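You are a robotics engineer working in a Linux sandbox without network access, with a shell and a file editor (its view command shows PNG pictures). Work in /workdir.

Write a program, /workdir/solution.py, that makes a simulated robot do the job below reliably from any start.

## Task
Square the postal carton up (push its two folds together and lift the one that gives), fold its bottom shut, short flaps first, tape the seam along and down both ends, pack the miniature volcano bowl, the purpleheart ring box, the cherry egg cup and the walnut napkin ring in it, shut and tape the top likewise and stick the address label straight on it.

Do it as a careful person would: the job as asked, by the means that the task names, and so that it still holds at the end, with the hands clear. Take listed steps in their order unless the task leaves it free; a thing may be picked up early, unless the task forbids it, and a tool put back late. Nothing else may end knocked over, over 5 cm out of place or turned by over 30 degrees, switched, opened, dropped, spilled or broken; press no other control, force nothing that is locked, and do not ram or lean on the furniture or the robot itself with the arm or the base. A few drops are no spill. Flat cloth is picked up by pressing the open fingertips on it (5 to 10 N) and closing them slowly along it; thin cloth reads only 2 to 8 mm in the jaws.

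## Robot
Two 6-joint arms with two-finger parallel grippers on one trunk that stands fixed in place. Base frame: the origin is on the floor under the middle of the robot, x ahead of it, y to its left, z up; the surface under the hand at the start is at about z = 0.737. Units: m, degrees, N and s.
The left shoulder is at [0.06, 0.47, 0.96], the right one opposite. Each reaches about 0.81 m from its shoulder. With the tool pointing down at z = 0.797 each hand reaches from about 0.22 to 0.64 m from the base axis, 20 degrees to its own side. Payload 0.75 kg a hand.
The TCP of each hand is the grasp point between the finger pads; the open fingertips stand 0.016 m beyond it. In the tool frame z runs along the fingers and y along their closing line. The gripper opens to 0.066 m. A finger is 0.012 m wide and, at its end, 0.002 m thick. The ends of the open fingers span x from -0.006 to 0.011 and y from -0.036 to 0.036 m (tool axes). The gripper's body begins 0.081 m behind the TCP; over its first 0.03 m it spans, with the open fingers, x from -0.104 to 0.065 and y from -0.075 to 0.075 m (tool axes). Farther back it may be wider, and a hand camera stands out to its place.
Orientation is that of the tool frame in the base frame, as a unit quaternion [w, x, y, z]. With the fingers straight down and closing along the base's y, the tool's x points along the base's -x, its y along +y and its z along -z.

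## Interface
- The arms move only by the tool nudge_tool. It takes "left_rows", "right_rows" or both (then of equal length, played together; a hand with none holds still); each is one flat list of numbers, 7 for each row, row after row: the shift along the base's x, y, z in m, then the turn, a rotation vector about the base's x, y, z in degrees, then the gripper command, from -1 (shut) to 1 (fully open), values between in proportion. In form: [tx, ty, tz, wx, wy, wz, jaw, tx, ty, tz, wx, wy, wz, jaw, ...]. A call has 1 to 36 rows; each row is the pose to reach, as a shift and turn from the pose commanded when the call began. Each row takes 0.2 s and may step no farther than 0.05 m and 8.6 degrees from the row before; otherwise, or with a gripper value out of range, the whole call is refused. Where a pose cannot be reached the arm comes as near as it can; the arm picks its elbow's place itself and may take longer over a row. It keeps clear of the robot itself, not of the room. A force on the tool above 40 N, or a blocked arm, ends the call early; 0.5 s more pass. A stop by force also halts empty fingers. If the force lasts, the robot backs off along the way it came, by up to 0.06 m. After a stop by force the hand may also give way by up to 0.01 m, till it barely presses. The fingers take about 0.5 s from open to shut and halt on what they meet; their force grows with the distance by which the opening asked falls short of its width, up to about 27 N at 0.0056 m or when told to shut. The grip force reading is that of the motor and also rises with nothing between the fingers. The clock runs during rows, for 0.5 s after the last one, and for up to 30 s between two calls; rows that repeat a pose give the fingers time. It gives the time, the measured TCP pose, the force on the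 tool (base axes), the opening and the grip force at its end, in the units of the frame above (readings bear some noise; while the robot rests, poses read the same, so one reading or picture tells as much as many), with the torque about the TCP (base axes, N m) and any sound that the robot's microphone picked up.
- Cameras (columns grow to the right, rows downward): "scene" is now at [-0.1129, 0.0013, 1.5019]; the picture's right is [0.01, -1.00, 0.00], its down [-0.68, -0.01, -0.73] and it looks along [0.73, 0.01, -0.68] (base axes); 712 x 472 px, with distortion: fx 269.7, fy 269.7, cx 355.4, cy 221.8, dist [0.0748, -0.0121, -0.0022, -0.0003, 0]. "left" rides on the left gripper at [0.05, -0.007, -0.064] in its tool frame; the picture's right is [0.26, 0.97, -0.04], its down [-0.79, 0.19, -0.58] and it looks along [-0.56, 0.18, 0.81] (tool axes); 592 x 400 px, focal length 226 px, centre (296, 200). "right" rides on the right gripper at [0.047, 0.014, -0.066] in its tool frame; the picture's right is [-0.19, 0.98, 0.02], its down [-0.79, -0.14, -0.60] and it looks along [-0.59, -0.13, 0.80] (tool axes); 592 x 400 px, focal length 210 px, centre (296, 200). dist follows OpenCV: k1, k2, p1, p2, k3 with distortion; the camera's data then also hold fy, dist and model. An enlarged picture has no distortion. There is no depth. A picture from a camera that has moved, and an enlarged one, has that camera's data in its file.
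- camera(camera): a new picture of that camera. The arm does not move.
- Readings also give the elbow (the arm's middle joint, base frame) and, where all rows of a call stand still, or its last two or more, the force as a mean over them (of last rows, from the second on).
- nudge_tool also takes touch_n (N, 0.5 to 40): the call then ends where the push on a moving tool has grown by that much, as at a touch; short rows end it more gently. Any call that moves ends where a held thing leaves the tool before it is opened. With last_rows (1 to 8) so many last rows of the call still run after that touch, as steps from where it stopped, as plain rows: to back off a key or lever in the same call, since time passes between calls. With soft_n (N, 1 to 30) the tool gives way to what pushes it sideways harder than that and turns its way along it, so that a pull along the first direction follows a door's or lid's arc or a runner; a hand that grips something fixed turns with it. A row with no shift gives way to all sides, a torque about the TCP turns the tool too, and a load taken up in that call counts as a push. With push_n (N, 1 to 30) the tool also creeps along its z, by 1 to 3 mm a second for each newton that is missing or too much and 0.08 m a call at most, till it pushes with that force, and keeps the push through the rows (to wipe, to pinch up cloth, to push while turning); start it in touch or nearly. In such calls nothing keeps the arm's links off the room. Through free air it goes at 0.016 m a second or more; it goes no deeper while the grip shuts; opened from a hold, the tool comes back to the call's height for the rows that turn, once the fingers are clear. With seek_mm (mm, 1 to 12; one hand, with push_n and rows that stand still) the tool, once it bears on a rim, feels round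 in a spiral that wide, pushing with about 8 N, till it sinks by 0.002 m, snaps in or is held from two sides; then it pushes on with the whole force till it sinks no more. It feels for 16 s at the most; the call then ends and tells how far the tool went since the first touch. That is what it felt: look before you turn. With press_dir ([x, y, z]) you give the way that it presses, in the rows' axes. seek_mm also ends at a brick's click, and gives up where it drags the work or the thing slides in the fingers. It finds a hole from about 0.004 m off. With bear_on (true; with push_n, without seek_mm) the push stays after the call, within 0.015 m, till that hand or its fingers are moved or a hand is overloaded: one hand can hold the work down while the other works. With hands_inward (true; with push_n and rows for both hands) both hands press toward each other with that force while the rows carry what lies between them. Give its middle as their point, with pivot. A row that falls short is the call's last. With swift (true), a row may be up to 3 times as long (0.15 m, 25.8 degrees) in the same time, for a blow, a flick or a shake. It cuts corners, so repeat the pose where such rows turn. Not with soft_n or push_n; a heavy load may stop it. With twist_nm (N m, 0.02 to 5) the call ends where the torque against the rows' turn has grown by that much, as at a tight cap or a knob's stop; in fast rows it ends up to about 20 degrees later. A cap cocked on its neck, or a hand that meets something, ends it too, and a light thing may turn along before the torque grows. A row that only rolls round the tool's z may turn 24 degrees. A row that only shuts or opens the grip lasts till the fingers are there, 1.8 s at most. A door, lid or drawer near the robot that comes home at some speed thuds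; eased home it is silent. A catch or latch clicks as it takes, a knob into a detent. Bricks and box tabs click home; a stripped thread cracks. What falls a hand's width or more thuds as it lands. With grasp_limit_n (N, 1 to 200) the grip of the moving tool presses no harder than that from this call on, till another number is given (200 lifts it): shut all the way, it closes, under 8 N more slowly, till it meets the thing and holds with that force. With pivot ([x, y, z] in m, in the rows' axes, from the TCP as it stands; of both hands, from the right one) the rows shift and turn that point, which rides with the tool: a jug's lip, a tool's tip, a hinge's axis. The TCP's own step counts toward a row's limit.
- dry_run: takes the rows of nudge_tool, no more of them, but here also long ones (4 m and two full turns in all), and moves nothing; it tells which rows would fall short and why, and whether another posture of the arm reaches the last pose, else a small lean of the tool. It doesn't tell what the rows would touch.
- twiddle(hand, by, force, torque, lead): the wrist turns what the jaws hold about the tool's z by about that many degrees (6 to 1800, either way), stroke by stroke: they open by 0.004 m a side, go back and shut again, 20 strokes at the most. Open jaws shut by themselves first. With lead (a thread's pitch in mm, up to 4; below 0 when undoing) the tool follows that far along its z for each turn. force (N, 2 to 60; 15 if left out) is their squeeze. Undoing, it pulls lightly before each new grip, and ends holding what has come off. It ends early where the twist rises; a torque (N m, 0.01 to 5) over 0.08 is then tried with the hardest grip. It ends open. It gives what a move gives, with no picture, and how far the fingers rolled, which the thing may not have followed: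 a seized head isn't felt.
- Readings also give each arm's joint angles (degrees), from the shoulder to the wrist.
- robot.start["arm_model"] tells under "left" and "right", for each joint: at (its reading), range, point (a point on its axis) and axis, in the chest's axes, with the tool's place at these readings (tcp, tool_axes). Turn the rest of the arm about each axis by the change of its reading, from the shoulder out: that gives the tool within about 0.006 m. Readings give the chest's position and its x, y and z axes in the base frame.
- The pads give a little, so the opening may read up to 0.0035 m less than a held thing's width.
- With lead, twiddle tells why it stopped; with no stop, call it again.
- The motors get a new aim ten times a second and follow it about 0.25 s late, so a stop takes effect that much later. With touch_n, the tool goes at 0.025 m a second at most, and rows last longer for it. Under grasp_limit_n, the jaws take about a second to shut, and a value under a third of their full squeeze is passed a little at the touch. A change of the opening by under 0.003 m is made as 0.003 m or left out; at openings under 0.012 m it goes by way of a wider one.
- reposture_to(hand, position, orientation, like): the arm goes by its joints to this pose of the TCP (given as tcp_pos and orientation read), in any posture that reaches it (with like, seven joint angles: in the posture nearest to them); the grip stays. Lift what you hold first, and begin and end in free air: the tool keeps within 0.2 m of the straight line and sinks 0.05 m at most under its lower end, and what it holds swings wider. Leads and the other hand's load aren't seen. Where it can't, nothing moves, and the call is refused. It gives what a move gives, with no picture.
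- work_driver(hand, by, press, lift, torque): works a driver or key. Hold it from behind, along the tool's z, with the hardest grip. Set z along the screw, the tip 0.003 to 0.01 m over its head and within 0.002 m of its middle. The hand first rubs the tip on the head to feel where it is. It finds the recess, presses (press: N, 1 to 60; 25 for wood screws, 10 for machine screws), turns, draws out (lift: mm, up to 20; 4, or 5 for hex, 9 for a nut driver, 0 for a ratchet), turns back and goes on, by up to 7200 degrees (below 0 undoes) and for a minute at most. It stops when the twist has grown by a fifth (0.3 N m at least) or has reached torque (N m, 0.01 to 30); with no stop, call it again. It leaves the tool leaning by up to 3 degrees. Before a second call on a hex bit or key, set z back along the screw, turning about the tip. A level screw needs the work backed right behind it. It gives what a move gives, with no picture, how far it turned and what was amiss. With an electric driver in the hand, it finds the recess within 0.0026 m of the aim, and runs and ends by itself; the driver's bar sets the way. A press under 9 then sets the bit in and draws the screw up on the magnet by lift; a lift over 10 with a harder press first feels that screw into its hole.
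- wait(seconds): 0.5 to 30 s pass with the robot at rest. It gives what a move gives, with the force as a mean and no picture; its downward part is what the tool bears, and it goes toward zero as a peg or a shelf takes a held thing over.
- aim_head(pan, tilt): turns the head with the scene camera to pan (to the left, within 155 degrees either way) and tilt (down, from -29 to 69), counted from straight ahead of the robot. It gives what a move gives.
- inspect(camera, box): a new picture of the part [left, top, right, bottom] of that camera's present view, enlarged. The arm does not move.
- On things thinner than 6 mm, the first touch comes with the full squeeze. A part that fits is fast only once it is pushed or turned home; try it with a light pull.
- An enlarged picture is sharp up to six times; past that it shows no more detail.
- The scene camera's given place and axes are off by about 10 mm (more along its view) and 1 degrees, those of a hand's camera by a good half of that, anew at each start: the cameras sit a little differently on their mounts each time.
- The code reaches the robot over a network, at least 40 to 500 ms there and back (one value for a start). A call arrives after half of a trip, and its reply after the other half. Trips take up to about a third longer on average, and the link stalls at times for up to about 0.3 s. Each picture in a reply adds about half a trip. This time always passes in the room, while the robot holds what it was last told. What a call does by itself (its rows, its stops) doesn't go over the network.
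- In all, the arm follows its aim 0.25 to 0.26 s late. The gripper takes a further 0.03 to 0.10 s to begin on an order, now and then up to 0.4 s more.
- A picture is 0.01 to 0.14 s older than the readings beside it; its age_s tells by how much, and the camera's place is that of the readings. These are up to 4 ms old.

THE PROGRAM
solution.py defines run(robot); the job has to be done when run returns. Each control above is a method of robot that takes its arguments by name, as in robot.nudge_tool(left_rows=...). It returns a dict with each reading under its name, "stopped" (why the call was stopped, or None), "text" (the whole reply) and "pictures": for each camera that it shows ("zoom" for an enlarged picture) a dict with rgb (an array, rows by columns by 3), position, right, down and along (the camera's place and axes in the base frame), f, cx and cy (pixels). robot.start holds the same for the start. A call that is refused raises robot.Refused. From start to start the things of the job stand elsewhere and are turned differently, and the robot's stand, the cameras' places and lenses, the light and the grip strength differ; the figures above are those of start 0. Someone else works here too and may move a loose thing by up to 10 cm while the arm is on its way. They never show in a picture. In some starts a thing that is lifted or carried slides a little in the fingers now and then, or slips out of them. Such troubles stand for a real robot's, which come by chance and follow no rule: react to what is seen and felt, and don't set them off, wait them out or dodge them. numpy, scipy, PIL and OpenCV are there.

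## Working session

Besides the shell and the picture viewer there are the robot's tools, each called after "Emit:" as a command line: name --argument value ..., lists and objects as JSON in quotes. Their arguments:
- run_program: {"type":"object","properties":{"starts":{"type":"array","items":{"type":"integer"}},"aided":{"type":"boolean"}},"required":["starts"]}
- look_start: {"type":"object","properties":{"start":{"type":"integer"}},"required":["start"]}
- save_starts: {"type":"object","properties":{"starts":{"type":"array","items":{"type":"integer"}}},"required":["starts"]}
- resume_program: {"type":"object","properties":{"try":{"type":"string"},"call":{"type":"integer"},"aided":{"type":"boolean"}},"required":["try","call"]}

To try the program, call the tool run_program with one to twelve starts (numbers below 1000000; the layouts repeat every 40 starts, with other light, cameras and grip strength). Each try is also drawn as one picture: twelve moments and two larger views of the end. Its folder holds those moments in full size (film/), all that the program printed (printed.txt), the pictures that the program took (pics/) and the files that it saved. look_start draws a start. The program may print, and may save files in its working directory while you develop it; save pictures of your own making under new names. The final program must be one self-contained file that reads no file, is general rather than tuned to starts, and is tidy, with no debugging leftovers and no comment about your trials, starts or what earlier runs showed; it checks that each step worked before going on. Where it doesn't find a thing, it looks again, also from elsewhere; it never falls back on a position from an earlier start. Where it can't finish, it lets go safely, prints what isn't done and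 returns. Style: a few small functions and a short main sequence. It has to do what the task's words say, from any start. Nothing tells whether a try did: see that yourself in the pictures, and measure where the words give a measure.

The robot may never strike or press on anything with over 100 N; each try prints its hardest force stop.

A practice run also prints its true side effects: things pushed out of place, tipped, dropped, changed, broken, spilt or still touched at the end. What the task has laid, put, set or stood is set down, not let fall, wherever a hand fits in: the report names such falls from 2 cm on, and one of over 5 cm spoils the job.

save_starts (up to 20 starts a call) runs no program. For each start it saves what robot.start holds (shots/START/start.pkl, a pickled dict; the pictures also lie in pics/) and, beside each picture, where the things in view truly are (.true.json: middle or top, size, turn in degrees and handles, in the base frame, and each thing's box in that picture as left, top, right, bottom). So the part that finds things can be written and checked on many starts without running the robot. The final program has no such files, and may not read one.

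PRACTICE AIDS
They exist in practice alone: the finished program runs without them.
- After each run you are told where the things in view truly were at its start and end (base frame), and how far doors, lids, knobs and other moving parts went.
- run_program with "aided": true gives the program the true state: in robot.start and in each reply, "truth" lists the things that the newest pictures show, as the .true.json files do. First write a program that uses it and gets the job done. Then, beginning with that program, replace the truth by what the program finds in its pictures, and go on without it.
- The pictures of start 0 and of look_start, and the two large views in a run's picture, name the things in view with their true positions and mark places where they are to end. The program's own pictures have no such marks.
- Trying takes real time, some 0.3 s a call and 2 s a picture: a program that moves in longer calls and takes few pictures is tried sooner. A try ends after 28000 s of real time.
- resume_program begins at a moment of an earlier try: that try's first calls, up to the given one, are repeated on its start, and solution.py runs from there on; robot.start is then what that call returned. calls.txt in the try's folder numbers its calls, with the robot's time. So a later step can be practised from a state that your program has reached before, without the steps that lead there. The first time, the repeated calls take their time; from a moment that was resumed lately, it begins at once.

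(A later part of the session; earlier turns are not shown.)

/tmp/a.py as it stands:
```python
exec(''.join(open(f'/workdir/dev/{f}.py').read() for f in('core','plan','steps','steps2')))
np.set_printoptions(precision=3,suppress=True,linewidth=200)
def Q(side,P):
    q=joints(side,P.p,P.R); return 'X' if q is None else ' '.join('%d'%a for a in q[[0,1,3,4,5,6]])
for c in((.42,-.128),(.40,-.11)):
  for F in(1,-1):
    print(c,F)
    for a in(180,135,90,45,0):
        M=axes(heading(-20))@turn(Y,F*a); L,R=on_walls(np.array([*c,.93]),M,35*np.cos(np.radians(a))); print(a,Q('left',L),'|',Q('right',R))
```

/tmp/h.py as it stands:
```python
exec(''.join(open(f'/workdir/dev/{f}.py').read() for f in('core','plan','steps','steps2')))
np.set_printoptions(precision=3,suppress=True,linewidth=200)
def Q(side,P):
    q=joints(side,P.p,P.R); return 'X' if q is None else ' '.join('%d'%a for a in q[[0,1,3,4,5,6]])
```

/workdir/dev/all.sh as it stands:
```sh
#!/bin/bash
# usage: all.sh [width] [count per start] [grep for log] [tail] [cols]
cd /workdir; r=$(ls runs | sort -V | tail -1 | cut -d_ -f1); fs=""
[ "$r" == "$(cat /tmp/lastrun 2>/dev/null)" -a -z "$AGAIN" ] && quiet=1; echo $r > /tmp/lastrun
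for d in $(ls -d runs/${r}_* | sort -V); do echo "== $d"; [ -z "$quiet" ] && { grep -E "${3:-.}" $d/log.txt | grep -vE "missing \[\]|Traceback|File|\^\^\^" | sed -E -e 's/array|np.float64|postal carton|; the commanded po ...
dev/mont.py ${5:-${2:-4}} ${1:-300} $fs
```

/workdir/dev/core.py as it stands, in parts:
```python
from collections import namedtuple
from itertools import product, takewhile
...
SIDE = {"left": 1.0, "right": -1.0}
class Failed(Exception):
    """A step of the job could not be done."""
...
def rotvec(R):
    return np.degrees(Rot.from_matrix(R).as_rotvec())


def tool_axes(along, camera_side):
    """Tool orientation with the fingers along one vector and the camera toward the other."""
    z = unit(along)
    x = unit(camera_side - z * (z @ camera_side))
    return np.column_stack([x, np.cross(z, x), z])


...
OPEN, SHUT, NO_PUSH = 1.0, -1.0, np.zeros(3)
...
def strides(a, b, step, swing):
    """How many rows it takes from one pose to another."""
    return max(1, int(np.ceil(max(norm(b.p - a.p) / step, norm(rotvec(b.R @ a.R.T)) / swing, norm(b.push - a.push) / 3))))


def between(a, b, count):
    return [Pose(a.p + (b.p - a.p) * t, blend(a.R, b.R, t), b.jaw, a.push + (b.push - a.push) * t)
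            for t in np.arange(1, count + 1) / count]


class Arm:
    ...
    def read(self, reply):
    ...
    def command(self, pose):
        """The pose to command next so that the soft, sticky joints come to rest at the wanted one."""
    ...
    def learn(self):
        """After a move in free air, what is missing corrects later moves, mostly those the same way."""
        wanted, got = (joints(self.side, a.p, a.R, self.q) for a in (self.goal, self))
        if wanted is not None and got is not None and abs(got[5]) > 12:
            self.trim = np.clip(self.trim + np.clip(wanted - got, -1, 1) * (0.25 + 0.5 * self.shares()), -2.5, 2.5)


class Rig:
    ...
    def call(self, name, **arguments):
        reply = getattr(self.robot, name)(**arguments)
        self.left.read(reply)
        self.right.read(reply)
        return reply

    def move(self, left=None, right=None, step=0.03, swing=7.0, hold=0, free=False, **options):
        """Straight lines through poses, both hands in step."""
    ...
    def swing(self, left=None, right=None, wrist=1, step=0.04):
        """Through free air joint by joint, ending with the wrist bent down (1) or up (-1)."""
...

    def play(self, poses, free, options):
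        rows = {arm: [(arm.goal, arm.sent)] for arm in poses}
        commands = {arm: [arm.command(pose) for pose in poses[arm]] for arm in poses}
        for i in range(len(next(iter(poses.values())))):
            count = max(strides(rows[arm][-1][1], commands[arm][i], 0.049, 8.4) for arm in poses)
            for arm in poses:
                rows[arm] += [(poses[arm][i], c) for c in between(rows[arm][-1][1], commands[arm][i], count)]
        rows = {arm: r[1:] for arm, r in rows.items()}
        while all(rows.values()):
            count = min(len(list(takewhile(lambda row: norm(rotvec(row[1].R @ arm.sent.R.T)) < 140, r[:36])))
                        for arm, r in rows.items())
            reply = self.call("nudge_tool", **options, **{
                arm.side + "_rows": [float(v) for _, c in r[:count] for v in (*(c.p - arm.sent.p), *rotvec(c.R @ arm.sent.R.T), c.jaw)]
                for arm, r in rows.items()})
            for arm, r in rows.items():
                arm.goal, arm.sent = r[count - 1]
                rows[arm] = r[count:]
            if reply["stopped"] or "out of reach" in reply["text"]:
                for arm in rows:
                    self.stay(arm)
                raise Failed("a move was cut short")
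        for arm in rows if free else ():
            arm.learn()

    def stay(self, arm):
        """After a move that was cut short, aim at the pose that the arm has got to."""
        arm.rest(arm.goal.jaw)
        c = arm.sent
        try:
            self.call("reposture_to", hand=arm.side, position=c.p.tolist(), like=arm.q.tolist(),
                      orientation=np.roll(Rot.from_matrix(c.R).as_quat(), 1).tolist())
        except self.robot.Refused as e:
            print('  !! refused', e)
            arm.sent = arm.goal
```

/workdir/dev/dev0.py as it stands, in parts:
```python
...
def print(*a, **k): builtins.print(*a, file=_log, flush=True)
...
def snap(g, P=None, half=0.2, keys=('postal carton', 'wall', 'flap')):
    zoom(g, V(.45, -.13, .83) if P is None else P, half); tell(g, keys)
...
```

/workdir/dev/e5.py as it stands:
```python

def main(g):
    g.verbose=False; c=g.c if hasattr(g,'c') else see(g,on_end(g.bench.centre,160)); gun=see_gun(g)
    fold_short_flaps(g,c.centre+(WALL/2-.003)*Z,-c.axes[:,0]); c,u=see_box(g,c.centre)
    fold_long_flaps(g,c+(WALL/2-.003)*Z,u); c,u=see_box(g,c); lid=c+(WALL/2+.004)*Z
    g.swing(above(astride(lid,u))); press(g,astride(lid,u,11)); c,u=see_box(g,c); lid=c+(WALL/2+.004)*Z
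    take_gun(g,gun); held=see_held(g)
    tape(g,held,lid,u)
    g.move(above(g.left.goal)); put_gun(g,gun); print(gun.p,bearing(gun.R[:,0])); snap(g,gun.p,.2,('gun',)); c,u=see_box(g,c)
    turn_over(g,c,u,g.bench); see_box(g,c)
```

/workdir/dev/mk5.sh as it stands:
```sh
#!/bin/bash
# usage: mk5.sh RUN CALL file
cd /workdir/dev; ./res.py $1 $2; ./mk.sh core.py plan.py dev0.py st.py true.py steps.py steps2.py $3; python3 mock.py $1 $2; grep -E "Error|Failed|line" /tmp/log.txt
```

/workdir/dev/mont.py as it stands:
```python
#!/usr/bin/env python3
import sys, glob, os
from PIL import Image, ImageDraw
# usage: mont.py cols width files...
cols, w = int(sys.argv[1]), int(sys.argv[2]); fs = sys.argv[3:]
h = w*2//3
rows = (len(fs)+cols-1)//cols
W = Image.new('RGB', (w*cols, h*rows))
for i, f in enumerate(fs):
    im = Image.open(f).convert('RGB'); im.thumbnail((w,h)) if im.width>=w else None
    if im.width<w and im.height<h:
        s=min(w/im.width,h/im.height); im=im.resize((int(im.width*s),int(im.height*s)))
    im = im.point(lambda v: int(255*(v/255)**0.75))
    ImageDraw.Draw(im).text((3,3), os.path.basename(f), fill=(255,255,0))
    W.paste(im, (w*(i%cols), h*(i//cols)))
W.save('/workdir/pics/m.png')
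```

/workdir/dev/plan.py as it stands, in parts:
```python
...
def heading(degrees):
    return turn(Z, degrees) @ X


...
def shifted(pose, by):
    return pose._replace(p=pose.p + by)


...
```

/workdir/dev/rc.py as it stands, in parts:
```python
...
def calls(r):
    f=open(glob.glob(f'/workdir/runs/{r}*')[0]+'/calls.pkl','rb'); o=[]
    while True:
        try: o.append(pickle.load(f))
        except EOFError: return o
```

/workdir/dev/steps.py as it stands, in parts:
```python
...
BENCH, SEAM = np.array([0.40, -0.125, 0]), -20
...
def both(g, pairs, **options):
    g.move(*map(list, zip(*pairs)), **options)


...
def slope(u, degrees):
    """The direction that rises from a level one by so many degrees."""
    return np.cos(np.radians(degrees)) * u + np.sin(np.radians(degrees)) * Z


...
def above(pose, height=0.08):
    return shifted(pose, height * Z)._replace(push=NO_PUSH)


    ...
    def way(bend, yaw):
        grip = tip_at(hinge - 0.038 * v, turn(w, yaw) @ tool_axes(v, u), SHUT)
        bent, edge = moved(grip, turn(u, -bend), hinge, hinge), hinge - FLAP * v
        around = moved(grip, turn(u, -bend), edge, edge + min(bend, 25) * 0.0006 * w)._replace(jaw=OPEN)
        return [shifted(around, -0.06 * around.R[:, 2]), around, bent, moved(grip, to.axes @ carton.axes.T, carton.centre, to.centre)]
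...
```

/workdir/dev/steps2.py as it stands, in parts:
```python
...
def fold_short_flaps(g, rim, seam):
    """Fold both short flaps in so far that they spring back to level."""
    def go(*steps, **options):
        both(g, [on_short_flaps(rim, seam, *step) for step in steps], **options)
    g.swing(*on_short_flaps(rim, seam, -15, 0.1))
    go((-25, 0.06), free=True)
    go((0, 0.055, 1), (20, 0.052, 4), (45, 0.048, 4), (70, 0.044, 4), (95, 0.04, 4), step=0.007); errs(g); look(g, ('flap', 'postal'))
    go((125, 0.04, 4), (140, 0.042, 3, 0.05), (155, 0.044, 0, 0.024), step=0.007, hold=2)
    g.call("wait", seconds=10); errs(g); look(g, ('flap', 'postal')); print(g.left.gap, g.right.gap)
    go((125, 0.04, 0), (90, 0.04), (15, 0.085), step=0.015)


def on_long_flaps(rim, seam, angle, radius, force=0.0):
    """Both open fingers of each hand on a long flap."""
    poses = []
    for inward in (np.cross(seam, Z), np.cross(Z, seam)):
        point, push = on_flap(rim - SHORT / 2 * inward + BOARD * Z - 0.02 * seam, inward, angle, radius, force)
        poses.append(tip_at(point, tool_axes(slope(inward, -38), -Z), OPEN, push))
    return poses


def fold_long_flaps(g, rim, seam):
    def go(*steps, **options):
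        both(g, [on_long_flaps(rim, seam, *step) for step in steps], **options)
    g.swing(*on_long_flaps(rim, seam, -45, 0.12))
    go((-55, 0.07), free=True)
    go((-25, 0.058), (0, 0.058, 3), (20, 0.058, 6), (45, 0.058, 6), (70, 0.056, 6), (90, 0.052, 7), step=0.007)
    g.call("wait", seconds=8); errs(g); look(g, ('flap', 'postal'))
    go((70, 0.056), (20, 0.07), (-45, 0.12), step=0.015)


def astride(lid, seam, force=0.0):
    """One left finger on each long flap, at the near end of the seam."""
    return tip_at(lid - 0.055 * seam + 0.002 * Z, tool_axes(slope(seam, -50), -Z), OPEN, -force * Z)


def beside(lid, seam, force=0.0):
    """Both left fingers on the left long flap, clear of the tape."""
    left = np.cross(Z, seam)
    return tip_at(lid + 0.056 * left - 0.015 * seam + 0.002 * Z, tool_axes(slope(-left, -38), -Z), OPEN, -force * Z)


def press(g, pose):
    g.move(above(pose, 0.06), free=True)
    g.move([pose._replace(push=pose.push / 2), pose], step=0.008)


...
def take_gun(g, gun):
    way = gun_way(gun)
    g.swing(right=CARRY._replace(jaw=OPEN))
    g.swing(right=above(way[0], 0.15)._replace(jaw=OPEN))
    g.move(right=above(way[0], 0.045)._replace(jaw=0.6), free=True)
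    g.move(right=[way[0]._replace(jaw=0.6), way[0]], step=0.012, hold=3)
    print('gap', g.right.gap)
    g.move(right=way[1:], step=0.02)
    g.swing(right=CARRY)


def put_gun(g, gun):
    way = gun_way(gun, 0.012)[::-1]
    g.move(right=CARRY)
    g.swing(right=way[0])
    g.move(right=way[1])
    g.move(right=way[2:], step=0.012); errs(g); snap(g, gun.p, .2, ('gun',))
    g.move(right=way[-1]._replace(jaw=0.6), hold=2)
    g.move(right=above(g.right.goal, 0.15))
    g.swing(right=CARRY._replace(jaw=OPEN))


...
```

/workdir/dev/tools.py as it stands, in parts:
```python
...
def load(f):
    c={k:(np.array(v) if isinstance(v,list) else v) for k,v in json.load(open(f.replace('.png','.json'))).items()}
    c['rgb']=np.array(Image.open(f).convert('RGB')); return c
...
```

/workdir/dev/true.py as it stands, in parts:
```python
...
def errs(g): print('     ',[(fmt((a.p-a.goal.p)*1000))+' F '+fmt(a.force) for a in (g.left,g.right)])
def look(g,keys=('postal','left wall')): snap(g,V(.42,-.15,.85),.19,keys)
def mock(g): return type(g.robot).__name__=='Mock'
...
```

```bash
cd /workdir && dev/all.sh 300 28 . 28 5
```

```text
== runs/061_start23
 6 3 4 F 5 -8 6, -1 6 7 F 0 2 13 T56 bbf:-8 fbf:-2 lbf:83 ltf:-0 0.454, -0.056, 0.872] yaw 156.0 tilt 90 rbf:84 rtf:0
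 ! 57 stopped in row 9 (left hand): the held thing left the tool
e "solution.py", line 340, in play
 ok = super().play(poses, free, options)
 raise Failed("a move was cut short")
<run_path>.Failed: a move was cut short
```

View /workdir/pics/m.png

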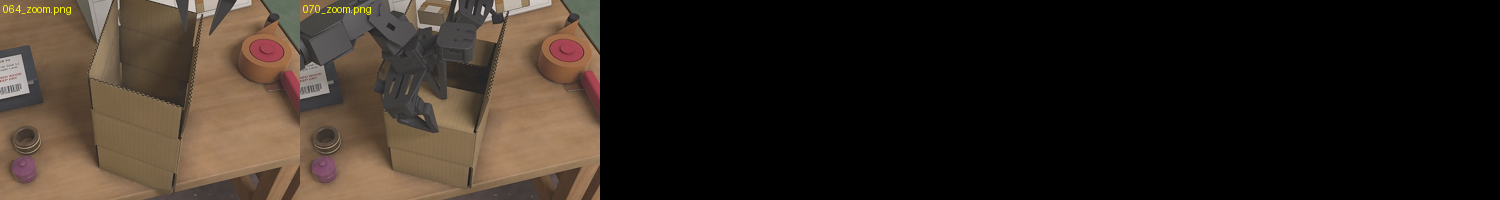

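```bash
cd /workdir/dev
python3 - <<'E'
s=open('steps2.py').read()
a=s.index("    go((125, 0.04, 4), (140"); b=s.index("def on_long_flaps")
s=s[:a]+'''    go((125, 0.044, 5), (145, 0.046, 5), (160, 0.048, 5), step=0.007, hold=2); errs(g); look(g, ('flap', 'postal'))
    g.call("wait", seconds=6); errs(g); look(g, ('flap', 'postal'))
    go((125, 0.044, 0), (90, 0.044), (15, 0.085), step=0.015)


'''+s[b:]
s=s.replace("(45, 0.048, 4), (70, 0.044, 4), (95, 0.04, 4)","(45, 0.05, 5), (70, 0.046, 5), (95, 0.042, 5)")
open('steps2.py','w').write(s)
E
./mk5.sh 060_start23 51 e5.py
```

```text
/workdir/runs/060_start23 51
mock done
```

Emit:
resume_program --try "060_start23" --call 51 --aided true

```text
start 23: the program ran to its end; ended at 123 s after 16 calls; force stops 0; side effects: pk carton back bottom is still touched; pk carton front bottom is still touched; picture: runs/062_start23/film.png
truly, at the start (base frame, m): postal carton middle [0.464, -0.086, 0.748], turned -92.0 degrees; miniature volcano bowl middle [0.308, 0.203, 0.757], turned 6.0 degrees; postal carton inside top [0.42, -0.085, 0.825], turned -92.0 degrees; purpleheart ring box middle [0.367, 0.11, 0.767], turned -79.0 degrees; cherry egg cup middle [0.395, 0.184, 0.767], turned 90.0 degrees; walnut napkin ring middle [0.436, 0.104, 0.762], turned -62.0 degrees; address label middle [0.56, 0.132, 0.821], turned -82.0 degrees; jaw screw middle [0.415, 0.323, 0.78], turned 167.0 degrees; jaw screw middle [0.37, 0.333, 0.78], turned 167.0 degrees; red hex key middle [0.557, 0.29, 0.803], turned -103.0 degrees; jaw screw middle [0.459, 0.313, 0.78], turned 167.0 degrees; postal carton front bottom flap middle [0.376, -0.083, 0.748], turned to 0.0 degrees (shut 90.0, open 0.0); postal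 carton left bottom flap middle [0.381, -0.053, 0.754], turned to 0.0 degrees (shut 90.0, open 0.0); postal carton back bottom flap middle [0.37, -0.233, 0.757], turned to 0.0 degrees (shut 90.0, open 0.0); jaw screw middle [0.504, 0.302, 0.78], turned 167.0 degrees; screw rack middle [0.459, 0.313, 0.765], turned -103.0 degrees
truly, at the end (base frame, m): postal carton middle [0.442, -0.047, 0.873], turned 152.0 degrees; miniature volcano bowl middle [0.308, 0.203, 0.757], turned 6.0 degrees; postal carton inside top [0.406, -0.115, 0.918], turned 152.0 degrees; purpleheart ring box middle [0.367, 0.11, 0.767], turned -79.0 degrees; cherry egg cup middle [0.395, 0.184, 0.767], turned 90.0 degrees; walnut napkin ring middle [0.436, 0.104, 0.762], turned -62.0 degrees; address label middle [0.56, 0.132, 0.821], turned -82.0 degrees; postal carton front bottom flap middle [0.441, -0.048, 0.961], turned to 3.2 degrees (shut 90.0, open 0.0); postal carton back bottom flap middle [0.367, -0.175, 0.963], turned to 6.1 degrees (shut 90.0, open 0.0); postal carton left bottom flap middle [0.465, -0.144, 0.921], turned to 89.5 degrees (shut 90.0, open 0.0); postal carton back wall middle [0.364, -0.18, 0.875], turned to 92.6 degrees (shut 90.0, open 0.0); postal carton right bottom flap middle [0.341, -0.082, 0.912], turned to 103.2 degrees (shut 90.0, open 0.0); postal carton left wall middle [0.497, -0.164, 0.874], turned to 87.4 degrees (shut 90.0, open 0.0); postal carton right wall middle [0.309, -0.064, 0.874], turned to 87.4 degrees (shut 90.0, open 0.0); postal carton front top flap middle [0.441, -0.048, 0.784], turned to 0.2 degrees (shut 90.0, open 0.0); postal carton back top flap middle [0.364, -0.18, 0.786], turned to 1.1 degrees (shut 90.0, open 0.0)
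truly, parts that move: postal carton front bottom flap turns from 90 (shut) to 0 (open) degrees: 0 at the start, -1.5 to 4.3 on the way, 3.2 at the end; postal carton left bottom flap turns from 90 (shut) to 0 (open) degrees: 0 at the start, 0 to 146.7 on the way, 89.5 at the end; postal carton back bottom flap turns from 90 (shut) to 0 (open) degrees: 0 at the start, -7.6 to 6.5 on the way, 6.1 at the end; postal carton right bottom flap turns from 90 (shut) to 0 (open) degrees: 0 at the start, 0 to 172 on the way, 103.2 at the end; postal carton back wall turns from 90 (shut) to 0 (open) degrees: 103.2 at the start, 92.5 to 103.2 on the way, 92.6 at the end; postal carton right wall turns from 90 (shut) to 0 (open) degrees: 76.8 at the start, 76.8 to 87.5 on the way, 87.4 at the end; postal carton left wall turns from 90 (shut) to 0 (open) degrees: 76.8 at the start, 76.8 to 87.5 on the way, 87.4 at the end; postal carton back top flap turns from 90 (shut) to 0 (open) degrees: 0.1 at the start, 0.1 to 1.1 on the way, 1.1 at the end
```

```bash
cd /workdir && dev/all.sh 300 28 . 28 5
```

```text
== runs/062_start23
 5 3 -2 F 5 -8 4, -3 5 -6 F 1 2 6 T56 bbf:-8 fbf:-1 lbf:96 ltf:-0 0.453, -0.057, 0.873] yaw 156.0 tilt 90 rbf:91 rtf:0
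 -0 2 -6 F 9 -10 -1, 7 2 5 F -7 -0 4 T58 bbf:-6 fbf:-1 lbf:143 ltf:-0 0.466, -0.066, 0.873] yaw 156.0 tilt 90 rbf:172 rtf:0
 -1 1 -6 F 8 -11 -0, 9 -1 4 F -5 0 3 T60 bbf:-6 fbf:-1 lbf:147 ltf:-0 0.466, -0.067, 0.873] yaw 156.0 tilt 90 rbf:172 rtf:0
 T 62 bbf:-6 fbf:-1 lbf:95 ltf:-0 lw:87 0.458, -0.066, 0.873] yaw 153.0 tilt 90 rbf:103 rtf:0
 box 0.42 -0.1325 0.873 ] -27 2 True
 !! limit 65 left -99 sing 86 38 60 0 19 51 88 -75
 ! 65 left hand out of reach, approached as far as the arm can: row 11 (row 11: the arm is stretched; short by 0.008 m and 0.0 degrees)]
e "solution.py", line 340, in play
 ok = super().play(poses, free, options)
 raise Failed("a move was cut short")
<run_path>.Failed: a move was cut short
```

View /workdir/pics/m.png

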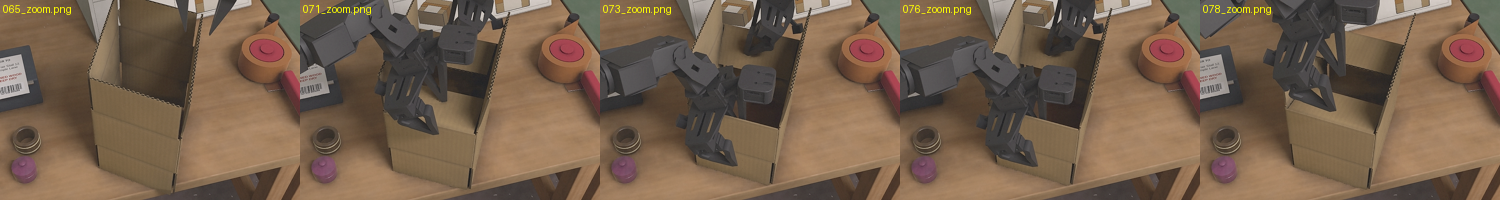

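```bash
cd /workdir/dev; python3 - <<'E'
import pickle
f=open('../runs/061_start23/calls.pkl','rb')
while True:
    try: n,k,r=pickle.load(f)
    except EOFError: break
    if r.get('stopped'): print(repr(r['stopped']))
s=open('core.py').read()
a=s.index("    def play(self"); b=s.index("    def stay(self")
s=s[:a]+'''    def play(self, poses, free, options):
        rows = {arm: [(arm.goal, arm.sent)] for arm in poses}
        commands = {arm: [arm.command(pose) for pose in poses[arm]] for arm in poses}
        for i in range(len(next(iter(poses.values())))):
            count = max(strides(rows[arm][-1][1], commands[arm][i], 0.049, 8.4) for arm in poses)
            for arm in poses:
                rows[arm] += [(poses[arm][i], c) for c in between(rows[arm][-1][1], commands[arm][i], count)]
        rows = {arm: r[1:] for arm, r in rows.items()}
        while all(rows.values()):
            count = min(len(list(takewhile(lambda row: norm(rotvec(row[1].R @ arm.sent.R.T)) < 140, r[:36])))
                        for arm, r in rows.items())
            reply = self.call("nudge_tool", **options, **{
                arm.side + "_rows": [float(v) for _, c in r[:count] for v in (*(c.p - arm.sent.p), *rotvec(c.R @ arm.sent.R.T), c.jaw)]
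                for arm, r in rows.items()})
            slip = re.search(r"stopped in row (\\d+).*left the tool", reply["text"])
            count = min(count, int(slip[1])) if slip else count
            for arm, r in rows.items():
                arm.goal, arm.sent = r[count - 1]
                rows[arm] = r[count:]
            if reply["stopped"] or "out of reach" in reply["text"]:
                for arm in rows:
                    self.stay(arm)
                if not slip or any(arm.goal.jaw == SHUT and arm.gap < 0.001 for arm in rows):
                    raise Failed("a thing slipped from the hand" if slip else "a move was cut short")
                return self.play({arm: [pose for pose, _ in r] for arm, r in rows.items()}, False, options)
        for arm in rows if free else ():
            arm.learn()

'''+s[b:]
s=s.replace("from collections import","import re\nfrom collections import")
open('core.py','w').write(s)
s=open('steps2.py').read()
a=s.index("    go((125, 0.044, 5), (145"); b=s.index("def on_long_flaps")
s=s[:a]+'''    go((125, 0.042, 5), (138, 0.044, 5, 0.052), (146, 0.045, 3, 0.036), (156, 0.046, 0, 0.024), step=0.007, hold=3)
    g.call("wait", seconds=7); errs(g); look(g, ('flap', 'postal')); print(g.left.gap, g.right.gap)
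    go((125, 0.044, 0), (90, 0.044), (15, 0.085), step=0.015)


'''+s[b:]
s=s.replace("- 0.02 * seam, inward, angle, radius, force)","- 0.025 * seam, inward, angle, radius, force)").replace("tool_axes(slope(inward, -38), -Z)","tool_axes(slope(inward, -32), -Z)")
s=s.replace("g.swing(*on_long_flaps(rim, seam, -45, 0.12))","g.swing(*on_long_flaps(rim, seam, -45, 0.13))")
open('steps2.py','w').write(s)
E
cat /tmp/h.py > /tmp/a.py; cat >> /tmp/a.py <<'E'
for c,sm in(((.42,-.132),-27),((.42,-.128),-20),((.40,-.11),-20),((.40,-.11),-10)):
    print(c,sm)
    for a,r in((-45,.13),(0,.058),(45,.058),(70,.056),(90,.052)):
        L,R=on_long_flaps(np.array([*c,.92]),heading(sm),a,r); print(a,Q('left',L),'|',Q('right',R))
E
python3 /tmp/a.py
```

```text
'stopped in row 9 (left hand): the held thing left the tool; the commanded pose is now the measured one'
(0.42, -0.132) -27
-45 29 50 34 57 90 -84 | 11 -28 143 68 45 -94
0 38 54 32 57 82 -81 | 27 -11 135 84 29 -104
45 42 60 24 56 79 -77 | 32 -3 130 92 25 -109
70 43 61 25 56 77 -79 | 34 1 129 102 24 -119
90 43 61 29 57 75 -82 | 34 4 130 110 25 -128
(0.42, -0.128) -20
-45 29 36 60 58 78 -91 | 5 -21 137 67 56 -102
0 38 43 54 58 69 -86 | 22 -7 131 79 39 -106
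45 42 48 47 57 67 -82 | 28 0 127 85 34 -109
70 44 50 47 58 65 -83 | 30 3 126 92 32 -116
90 44 51 48 59 63 -86 | 30 6 127 97 32 -123
(0.4, -0.11) -20
-45 28 30 70 59 76 -95 | 10 -24 140 68 51 -99
0 38 36 66 60 67 -91 | 28 -9 133 81 34 -105
45 42 41 61 60 64 -88 | 33 -1 128 88 30 -109
70 44 43 60 61 61 -90 | 35 2 128 96 29 -117
90 44 44 62 62 60 -92 | 35 5 129 103 29 -125
(0.4, -0.11) -10
-45 31 19 89 62 62 -95 | 3 -13 130 65 64 -107
0 41 28 80 63 53 -91 | 21 -3 127 74 48 -108
45 45 34 73 62 50 -87 | 28 2 123 79 42 -109
70 46 37 72 64 49 -89 | 29 5 123 84 40 -115
90 46 38 73 66 47 -92 | 29 8 124 88 40 -120
```

```bash
cd /workdir/dev && sed -i 's/^BENCH, SEAM = .*/BENCH, SEAM = np.array([0.40, -0.125, 0]), -15/' steps.py && python3 - <<'E'
s=open('steps2.py').read()
a=s.index("def fold_long_flaps"); b=s.index("def astride")
s=s[:a]+'''def fold_long_flaps(g, rim, seam):
    """Fold both long flaps in, which also turns the box to suit the hands."""
    def go(seam, *steps, **options):
        both(g, [on_long_flaps(rim, seam, *step) for step in steps], **options)
    g.swing(*on_long_flaps(rim, seam, -45, 0.13))
    go(seam, (-55, 0.07), free=True)
    go(seam, (-25, 0.058), (-5, 0.058), step=0.007)
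    go(heading(SEAM), (0, 0.058, 3), (20, 0.058, 6), (45, 0.058, 6), (70, 0.056, 6), (90, 0.052, 7), step=0.007)
    g.call("wait", seconds=6); errs(g); look(g, ('flap', 'postal'))
    go(heading(SEAM), (70, 0.056), (20, 0.07), (-45, 0.13), step=0.015)


'''+s[b:]
s=s.replace("tool_axes(slope(-left, -38), -Z)","tool_axes(slope(-left, -32), -Z)")
open('steps2.py','w').write(s)
E
./mk5.sh 060_start23 51 e5.py
```

```text
/workdir/runs/060_start23 51
mock done
  File "<string>", line 427, in run
  File "<string>", line 849, in main
  File "<string>", line 181, in swing
Failed: a place is out of the left arm's reach
```

Emit:
resume_program --try "060_start23" --call 51 --aided true

```text
start 23: the program ran to its end; ended at 205 s after 46 calls; force stops 0; side effects: pk carton front bottom is still touched; pk gun is still touched; picture: runs/063_start23/film.png
truly, at the start (base frame, m): postal carton middle [0.464, -0.086, 0.748], turned -92.0 degrees; miniature volcano bowl middle [0.308, 0.203, 0.757], turned 6.0 degrees; postal carton inside top [0.42, -0.085, 0.825], turned -92.0 degrees; purpleheart ring box middle [0.367, 0.11, 0.767], turned -79.0 degrees; cherry egg cup middle [0.395, 0.184, 0.767], turned 90.0 degrees; walnut napkin ring middle [0.436, 0.104, 0.762], turned -62.0 degrees; address label middle [0.56, 0.132, 0.821], turned -82.0 degrees; jaw screw middle [0.415, 0.323, 0.78], turned 167.0 degrees; jaw screw middle [0.37, 0.333, 0.78], turned 167.0 degrees; red hex key middle [0.557, 0.29, 0.803], turned -103.0 degrees; jaw screw middle [0.459, 0.313, 0.78], turned 167.0 degrees; postal carton front bottom flap middle [0.376, -0.083, 0.748], turned to 0.0 degrees (shut 90.0, open 0.0); postal carton left bottom flap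 middle [0.381, -0.053, 0.754], turned to 0.0 degrees (shut 90.0, open 0.0); postal carton back bottom flap middle [0.37, -0.233, 0.757], turned to 0.0 degrees (shut 90.0, open 0.0); jaw screw middle [0.504, 0.302, 0.78], turned 167.0 degrees; screw rack middle [0.459, 0.313, 0.765], turned -103.0 degrees
truly, at the end (base frame, m): postal carton middle [0.386, -0.05, 0.873], turned 166.0 degrees; miniature volcano bowl middle [0.308, 0.203, 0.757], turned 6.0 degrees; purpleheart ring box middle [0.367, 0.11, 0.767], turned -79.0 degrees; cherry egg cup middle [0.395, 0.184, 0.767], turned 90.0 degrees; walnut napkin ring middle [0.436, 0.104, 0.762], turned -62.0 degrees; address label middle [0.56, 0.132, 0.821], turned -82.0 degrees; postal carton front bottom flap middle [0.377, -0.087, 0.923], turned to 90.3 degrees (shut 90.0, open 0.0); red tape gun middle [0.269, -0.105, 1.087], turned -21.0 degrees; postal carton right bottom flap middle [0.297, -0.108, 0.919], turned to 90.9 degrees (shut 90.0, open 0.0); postal carton left bottom flap middle [0.431, -0.139, 0.919], turned to 90.8 degrees (shut 90.0, open 0.0); postal carton back bottom flap middle [0.351, -0.16, 0.923], turned to 90.3 degrees (shut 90.0, open 0.0); postal carton right wall middle [0.261, -0.097, 0.873], turned to 87.4 degrees (shut 90.0, open 0.0); postal carton left wall middle [0.468, -0.15, 0.873], turned to 87.4 degrees (shut 90.0, open 0.0); postal carton front top flap middle [0.386, -0.05, 0.784], turned to 0.0 degrees (shut 90.0, open 0.0); postal carton back wall middle [0.342, -0.197, 0.873], turned to 92.6 degrees (shut 90.0, open 0.0); postal carton right top flap middle [0.261, -0.097, 0.788], turned to 0.0 degrees (shut 90.0, open 0.0)
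truly, parts that move: postal carton front bottom flap turns from 90 (shut) to 0 (open) degrees: 0 at the start, -1.4 to 90.3 on the way, 90.3 at the end; postal carton left bottom flap turns from 90 (shut) to 0 (open) degrees: 0 at the start, 0 to 151.1 on the way, 90.8 at the end; postal carton back bottom flap turns from 90 (shut) to 0 (open) degrees: 0 at the start, -7.2 to 90.3 on the way, 90.3 at the end; postal carton right bottom flap turns from 90 (shut) to 0 (open) degrees: 0 at the start, 0 to 151.1 on the way, 90.9 at the end; postal carton back wall turns from 90 (shut) to 0 (open) degrees: 103.2 at the start, 92.5 to 103.2 on the way, 92.6 at the end; postal carton right wall turns from 90 (shut) to 0 (open) degrees: 76.8 at the start, 76.8 to 87.5 on the way, 87.4 at the end; postal carton left wall turns from 90 (shut) to 0 (open) degrees: 76.8 at the start, 76.8 to 87.5 on the way, 87.4 at the end; postal carton back top flap turns from 90 (shut) to 0 (open) degrees: 0.1 at the start, 0.1 to 1.2 on the way, 0.6 at the end
```

```bash
cd /workdir && dev/all.sh 300 28 . 28 5
```

```text
== runs/063_start23
 5 3 -4 F 7 -12 5, -4 5 -6 F 1 2 6 T56 bbf:-7 fbf:-1 lbf:97 ltf:-0 0.452, -0.057, 0.873] yaw 156.0 tilt 90 rbf:94 rtf:0
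 ! 57 stopped in row 10 (left hand): the held thing left the tool
 -6 -3 5 F -2 0 5, 4 0 4 F 2 1 6 T62 bbf:-6 fbf:-1 lbf:150 ltf:-0 0.451, -0.064, 0.873] yaw 156.0 tilt 90 rbf:150 rtf:0
0.0234 0.0244
 T 64 bbf:-6 fbf:-1 lbf:98 ltf:-0 lw:87 0.448, -0.061, 0.873] yaw 154.0 tilt 90 rbf:99 rtf:0
 box 0.4115 -0.129 0.873 ] -26 2 True
 -3 -0 0 F 2 -1 12, -1 3 1 F 1 0 12 T70 bbf:90 btf:1 fbf:90 ftf:-0 lbf:91 0.391, -0.043, 0.873] yaw 164.0 tilt 90 rbf:91
 T 72 bbf:52 btf:1 fbf:52 ftf:0 lbf:91 lw:87 0.391, -0.043, 0.873] yaw 164.0 tilt 90 rbf:91
 box 0.367 -0.1155 0.873 ] -16 2 True
 T 76 bbf:90 fbf:90 ftf:0 lbf:91 lw:87 0.388, -0.05, 0.873] yaw 166.0 tilt 90 rbf:91 rtf:0
 box 0.366 -0.1235 0.873 ] -14 2 True
gap 0.0224
held 190 32 34 -2 35 -1
 T 88 0.388, -0.05, 0.873] yaw 166.0 tilt 90
 roller -148 7 -47 phi -1 skew,roll 1 2 tool 185 24 24 F -2 1 -2
 T 90 0.388, -0.05, 0.873] yaw 166.0 tilt 90
 roller -117 -4 3 phi -2 skew,roll -0 1 tool 184 23 26 F -1 -1 -7
 T 92 0.388, -0.05, 0.873] yaw 166.0 tilt 90
 roller -12 10 11 phi 0 skew,roll 1 3 tool 183 26 26 F -5 -5 -3
 !! limit 96 right -2 sing 11 97 -9 0 140 -132 47 83
 ! 96 right hand out of reach, approached as far as the arm can: row 31 (row 31: joint 6 at its end (1 is at the shoulder); short by 0.003 m and 1.0 degrees), heard: rip]
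uper().play(poses, free, options)
 raise Failed("a thing slipped from the hand" if slip else "a move was cut short")
<run_path>.Failed: a move was cut short
```

View /workdir/pics/m.png

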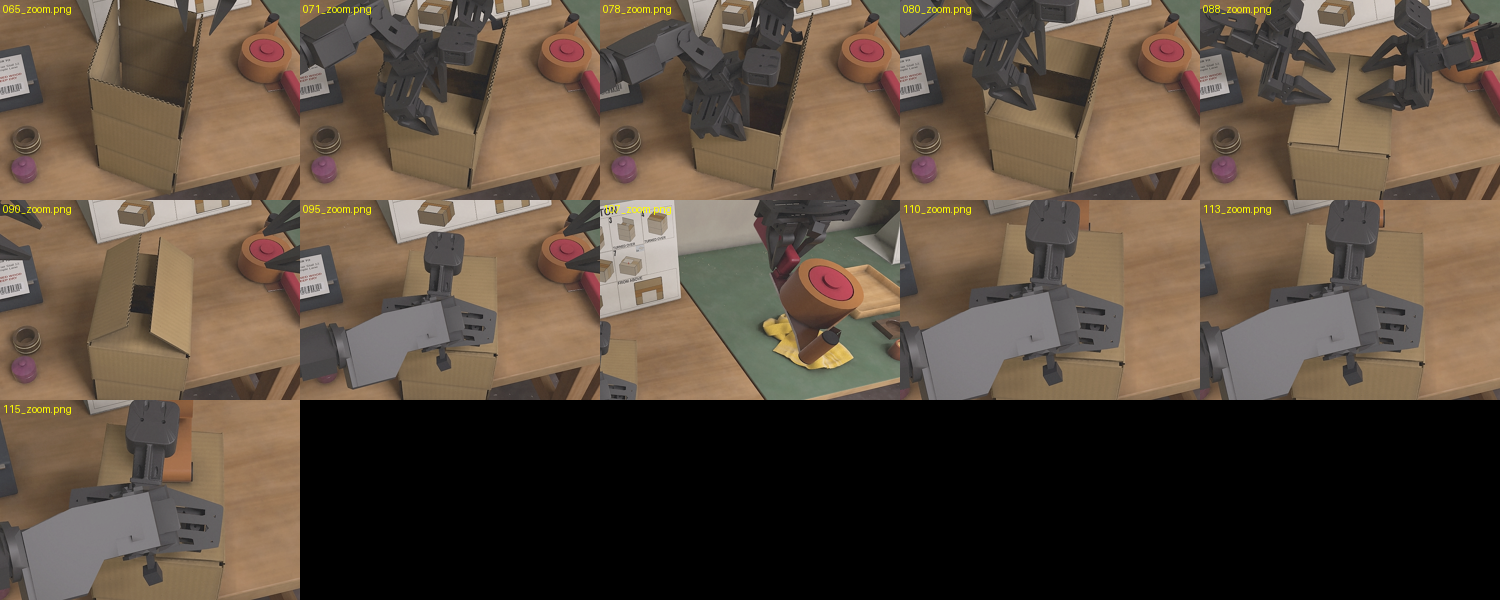

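```bash
cd /workdir/dev && python3 - <<'E'
s=open('steps2.py').read()
s=s.replace("""    go((125, 0.044, 0), (90, 0.044), (15, 0.085), step=0.015)
""","""    go((125, 0.044, 0), (90, 0.044), (15, 0.075), step=0.015)
    both(g, [[shifted(arm.goal, SIDE[arm.side] * out * np.cross(Z, seam) + 0.035 * Z) for arm in (g.left, g.right)] for out in (0.04, 0.16)])
""")
s=s.replace("""way[0]], step=0.012, hold=3)
    print('gap', g.right.gap)
    g.move(right=way[1:], step=0.02)
""","""way[0]], step=0.012, hold=3, grasp_limit_n=10)
    print('gap', g.right.gap)
    g.move(right=way[1:6], step=0.015, hold=5)
    g.move(right=way[5:], step=0.02, grasp_limit_n=200)
""")
s=s.replace("""    g.move(right=way[1])
    g.move(right=way[2:], step=0.012); errs(g); snap(g, gun.p, .2, ('gun',))
    g.move(right=way[-1]._replace(jaw=0.6), hold=2)""","""    g.move(right=way[1:3], step=0.02)
    g.move(right=way[3:], step=0.012, grasp_limit_n=10); errs(g); snap(g, gun.p, .2, ('gun',))
    g.move(right=way[-1]._replace(jaw=0.6), hold=2, grasp_limit_n=200)""")
s=s.replace("g.move(above(pose, 0.06), free=True)","g.move(above(pose, 0.06), free=True)")
open('steps2.py','w').write(s)
s=open('e5.py').read()
s=s.replace("g.swing(above(astride(lid,u)))","g.swing(above(astride(lid,u),.07))")
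open('e5.py','w').write(s)
s=open('steps2.py').read()
s=s.replace("tool_axes(slope(seam, -50), -Z)","tool_axes(slope(seam, -44), -Z)")
open('steps2.py','w').write(s)
E
./mk5.sh 060_start23 51 e5.py
```

```text
/workdir/runs/060_start23 51
  !! limit 85 right -99 sing 77 20 37 0 41 34 77 -55
  !! limit 89 right -99 sing 70 30 13 0 66 30 70 -47
mock done
```

Emit:
resume_program --try "060_start23" --call 51 --aided true

```text
start 23: the program ran to its end; ended at 184 s after 39 calls; force stops 0; side effects: pk carton is still touched; pk carton right bottom is still touched; pk carton front bottom is still touched; pk gun is still touched; picture: runs/064_start23/film.png
truly, at the start (base frame, m): postal carton middle [0.464, -0.086, 0.748], turned -92.0 degrees; miniature volcano bowl middle [0.308, 0.203, 0.757], turned 6.0 degrees; postal carton inside top [0.42, -0.085, 0.825], turned -92.0 degrees; purpleheart ring box middle [0.367, 0.11, 0.767], turned -79.0 degrees; cherry egg cup middle [0.395, 0.184, 0.767], turned 90.0 degrees; walnut napkin ring middle [0.436, 0.104, 0.762], turned -62.0 degrees; address label middle [0.56, 0.132, 0.821], turned -82.0 degrees; jaw screw middle [0.415, 0.323, 0.78], turned 167.0 degrees; jaw screw middle [0.37, 0.333, 0.78], turned 167.0 degrees; red hex key middle [0.557, 0.29, 0.803], turned -103.0 degrees; jaw screw middle [0.459, 0.313, 0.78], turned 167.0 degrees; postal carton front bottom flap middle [0.376, -0.083, 0.748], turned to 0.0 degrees (shut 90.0, open 0.0); postal carton left bottom flap middle [0.381, -0.053, 0.754], turned to 0.0 degrees (shut 90.0, open 0.0); postal carton back bottom flap middle [0.37, -0.233, 0.757], turned to 0.0 degrees (shut 90.0, open 0.0); jaw screw middle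 [0.504, 0.302, 0.78], turned 167.0 degrees; screw rack middle [0.459, 0.313, 0.765], turned -103.0 degrees
truly, at the end (base frame, m): postal carton middle [0.428, -0.091, 0.873], turned 171.0 degrees; miniature volcano bowl middle [0.308, 0.203, 0.757], turned 6.0 degrees; postal carton inside top [0.417, -0.167, 0.917], turned 171.0 degrees; purpleheart ring box middle [0.367, 0.11, 0.767], turned -79.0 degrees; cherry egg cup middle [0.395, 0.184, 0.767], turned 90.0 degrees; walnut napkin ring middle [0.436, 0.104, 0.762], turned -62.0 degrees; address label middle [0.56, 0.132, 0.821], turned -82.0 degrees; postal carton right bottom flap middle [0.345, -0.158, 0.919], turned to 91.0 degrees (shut 90.0, open 0.0); postal carton front bottom flap middle [0.424, -0.121, 0.946], turned to 52.5 degrees (shut 90.0, open 0.0); red tape gun middle [0.607, -0.199, 1.044], turned -99.0 degrees; postal carton right wall middle [0.308, -0.151, 0.873], turned to 87.4 degrees (shut 90.0, open 0.0); postal carton back bottom flap middle [0.403, -0.212, 0.947], turned to 52.3 degrees (shut 90.0, open 0.0); postal carton left bottom flap middle [0.482, -0.175, 0.919], turned to 90.4 degrees (shut 90.0, open 0.0); postal carton back wall middle [0.399, -0.242, 0.873], turned to 92.6 degrees (shut 90.0, open 0.0); postal carton right top flap middle [0.308, -0.151, 0.788], turned to 0.0 degrees (shut 90.0, open 0.0); postal carton front top flap middle [0.428, -0.09, 0.784], turned to -2.6 degrees (shut 90.0, open 0.0)
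truly, parts that move: postal carton front bottom flap turns from 90 (shut) to 0 (open) degrees: 0 at the start, -1.4 to 90.3 on the way, 52.5 at the end; postal carton left bottom flap turns from 90 (shut) to 0 (open) degrees: 0 at the start, 0 to 150.5 on the way, 90.4 at the end; postal carton back bottom flap turns from 90 (shut) to 0 (open) degrees: 0 at the start, -7 to 90.4 on the way, 52.3 at the end; postal carton right bottom flap turns from 90 (shut) to 0 (open) degrees: 0 at the start, 0 to 150.2 on the way, 91 at the end; postal carton back wall turns from 90 (shut) to 0 (open) degrees: 103.2 at the start, 91.7 to 103.2 on the way, 92.6 at the end; postal carton right wall turns from 90 (shut) to 0 (open) degrees: 76.8 at the start, 76.8 to 88.3 on the way, 87.4 at the end; postal carton left wall turns from 90 (shut) to 0 (open) degrees: 76.8 at the start, 76.8 to 88.3 on the way, 87.4 at the end; postal carton back top flap turns from 90 (shut) to 0 (open) degrees: 0.1 at the start, 0.1 to 2.1 on the way, 0.9 at the end
```

```bash
cd /workdir && dev/all.sh 300 28 . 20 5
```

```text
== runs/064_start23
 5 3 2 F 5 -8 6, -4 5 -6 F 1 2 6 T56 bbf:-7 fbf:-1 lbf:96 ltf:-0 0.452, -0.057, 0.873] yaw 156.0 tilt 90 rbf:86 rtf:0
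 ! 57 stopped in row 10 (left hand): the held thing left the tool
 -6 -4 6 F -0 -2 8, 5 0 5 F 4 1 6 T62 bbf:-7 fbf:-1 lbf:150 ltf:-0 0.452, -0.063, 0.873] yaw 155.0 tilt 90 rbf:150 rtf:0
0.0231 0.0244
 T 65 bbf:-6 fbf:-1 lbf:98 ltf:-0 lw:87 0.449, -0.061, 0.873] yaw 154.0 tilt 90 rbf:98 rtf:0
 box 0.4125 -0.1285 0.873 ] -26 2 True
 -1 -1 -0 F 3 -1 10, -0 3 1 F 1 1 12 T71 bbf:90 btf:2 fbf:90 ftf:-1 lbf:91 0.437, -0.059, 0.873] yaw 163.0 tilt 90 rbf:91
 T 73 bbf:52 btf:1 fbf:52 ftf:0 lbf:90 lw:88 0.437, -0.057, 0.873] yaw 163.0 tilt 90 rbf:91
 box 0.4125 -0.13 0.873 ] -17 2 True
 T 77 bbf:52 fbf:52 ftf:-3 lbf:90 lw:87 0.428, -0.091, 0.873] yaw 171.0 tilt 90 rbf:91 rtf:0
 box 0.4135 -0.1665 0.873 ] -9 2 True
gap 0.0234
held 144 36 134 -5 -0 -3
 !! limit 89 right -99 sing 75 18 35 0 46 35 75 -60
 ! 89 right hand out of reach, approached as far as the arm can: row 11 (row 11: the arm is stretched; short by 0.007 m and 1.0 degrees)]
uper().play(poses, free, options)
 raise Failed("a thing slipped from the hand" if slip else "a move was cut short")
<run_path>.Failed: a move was cut short
```

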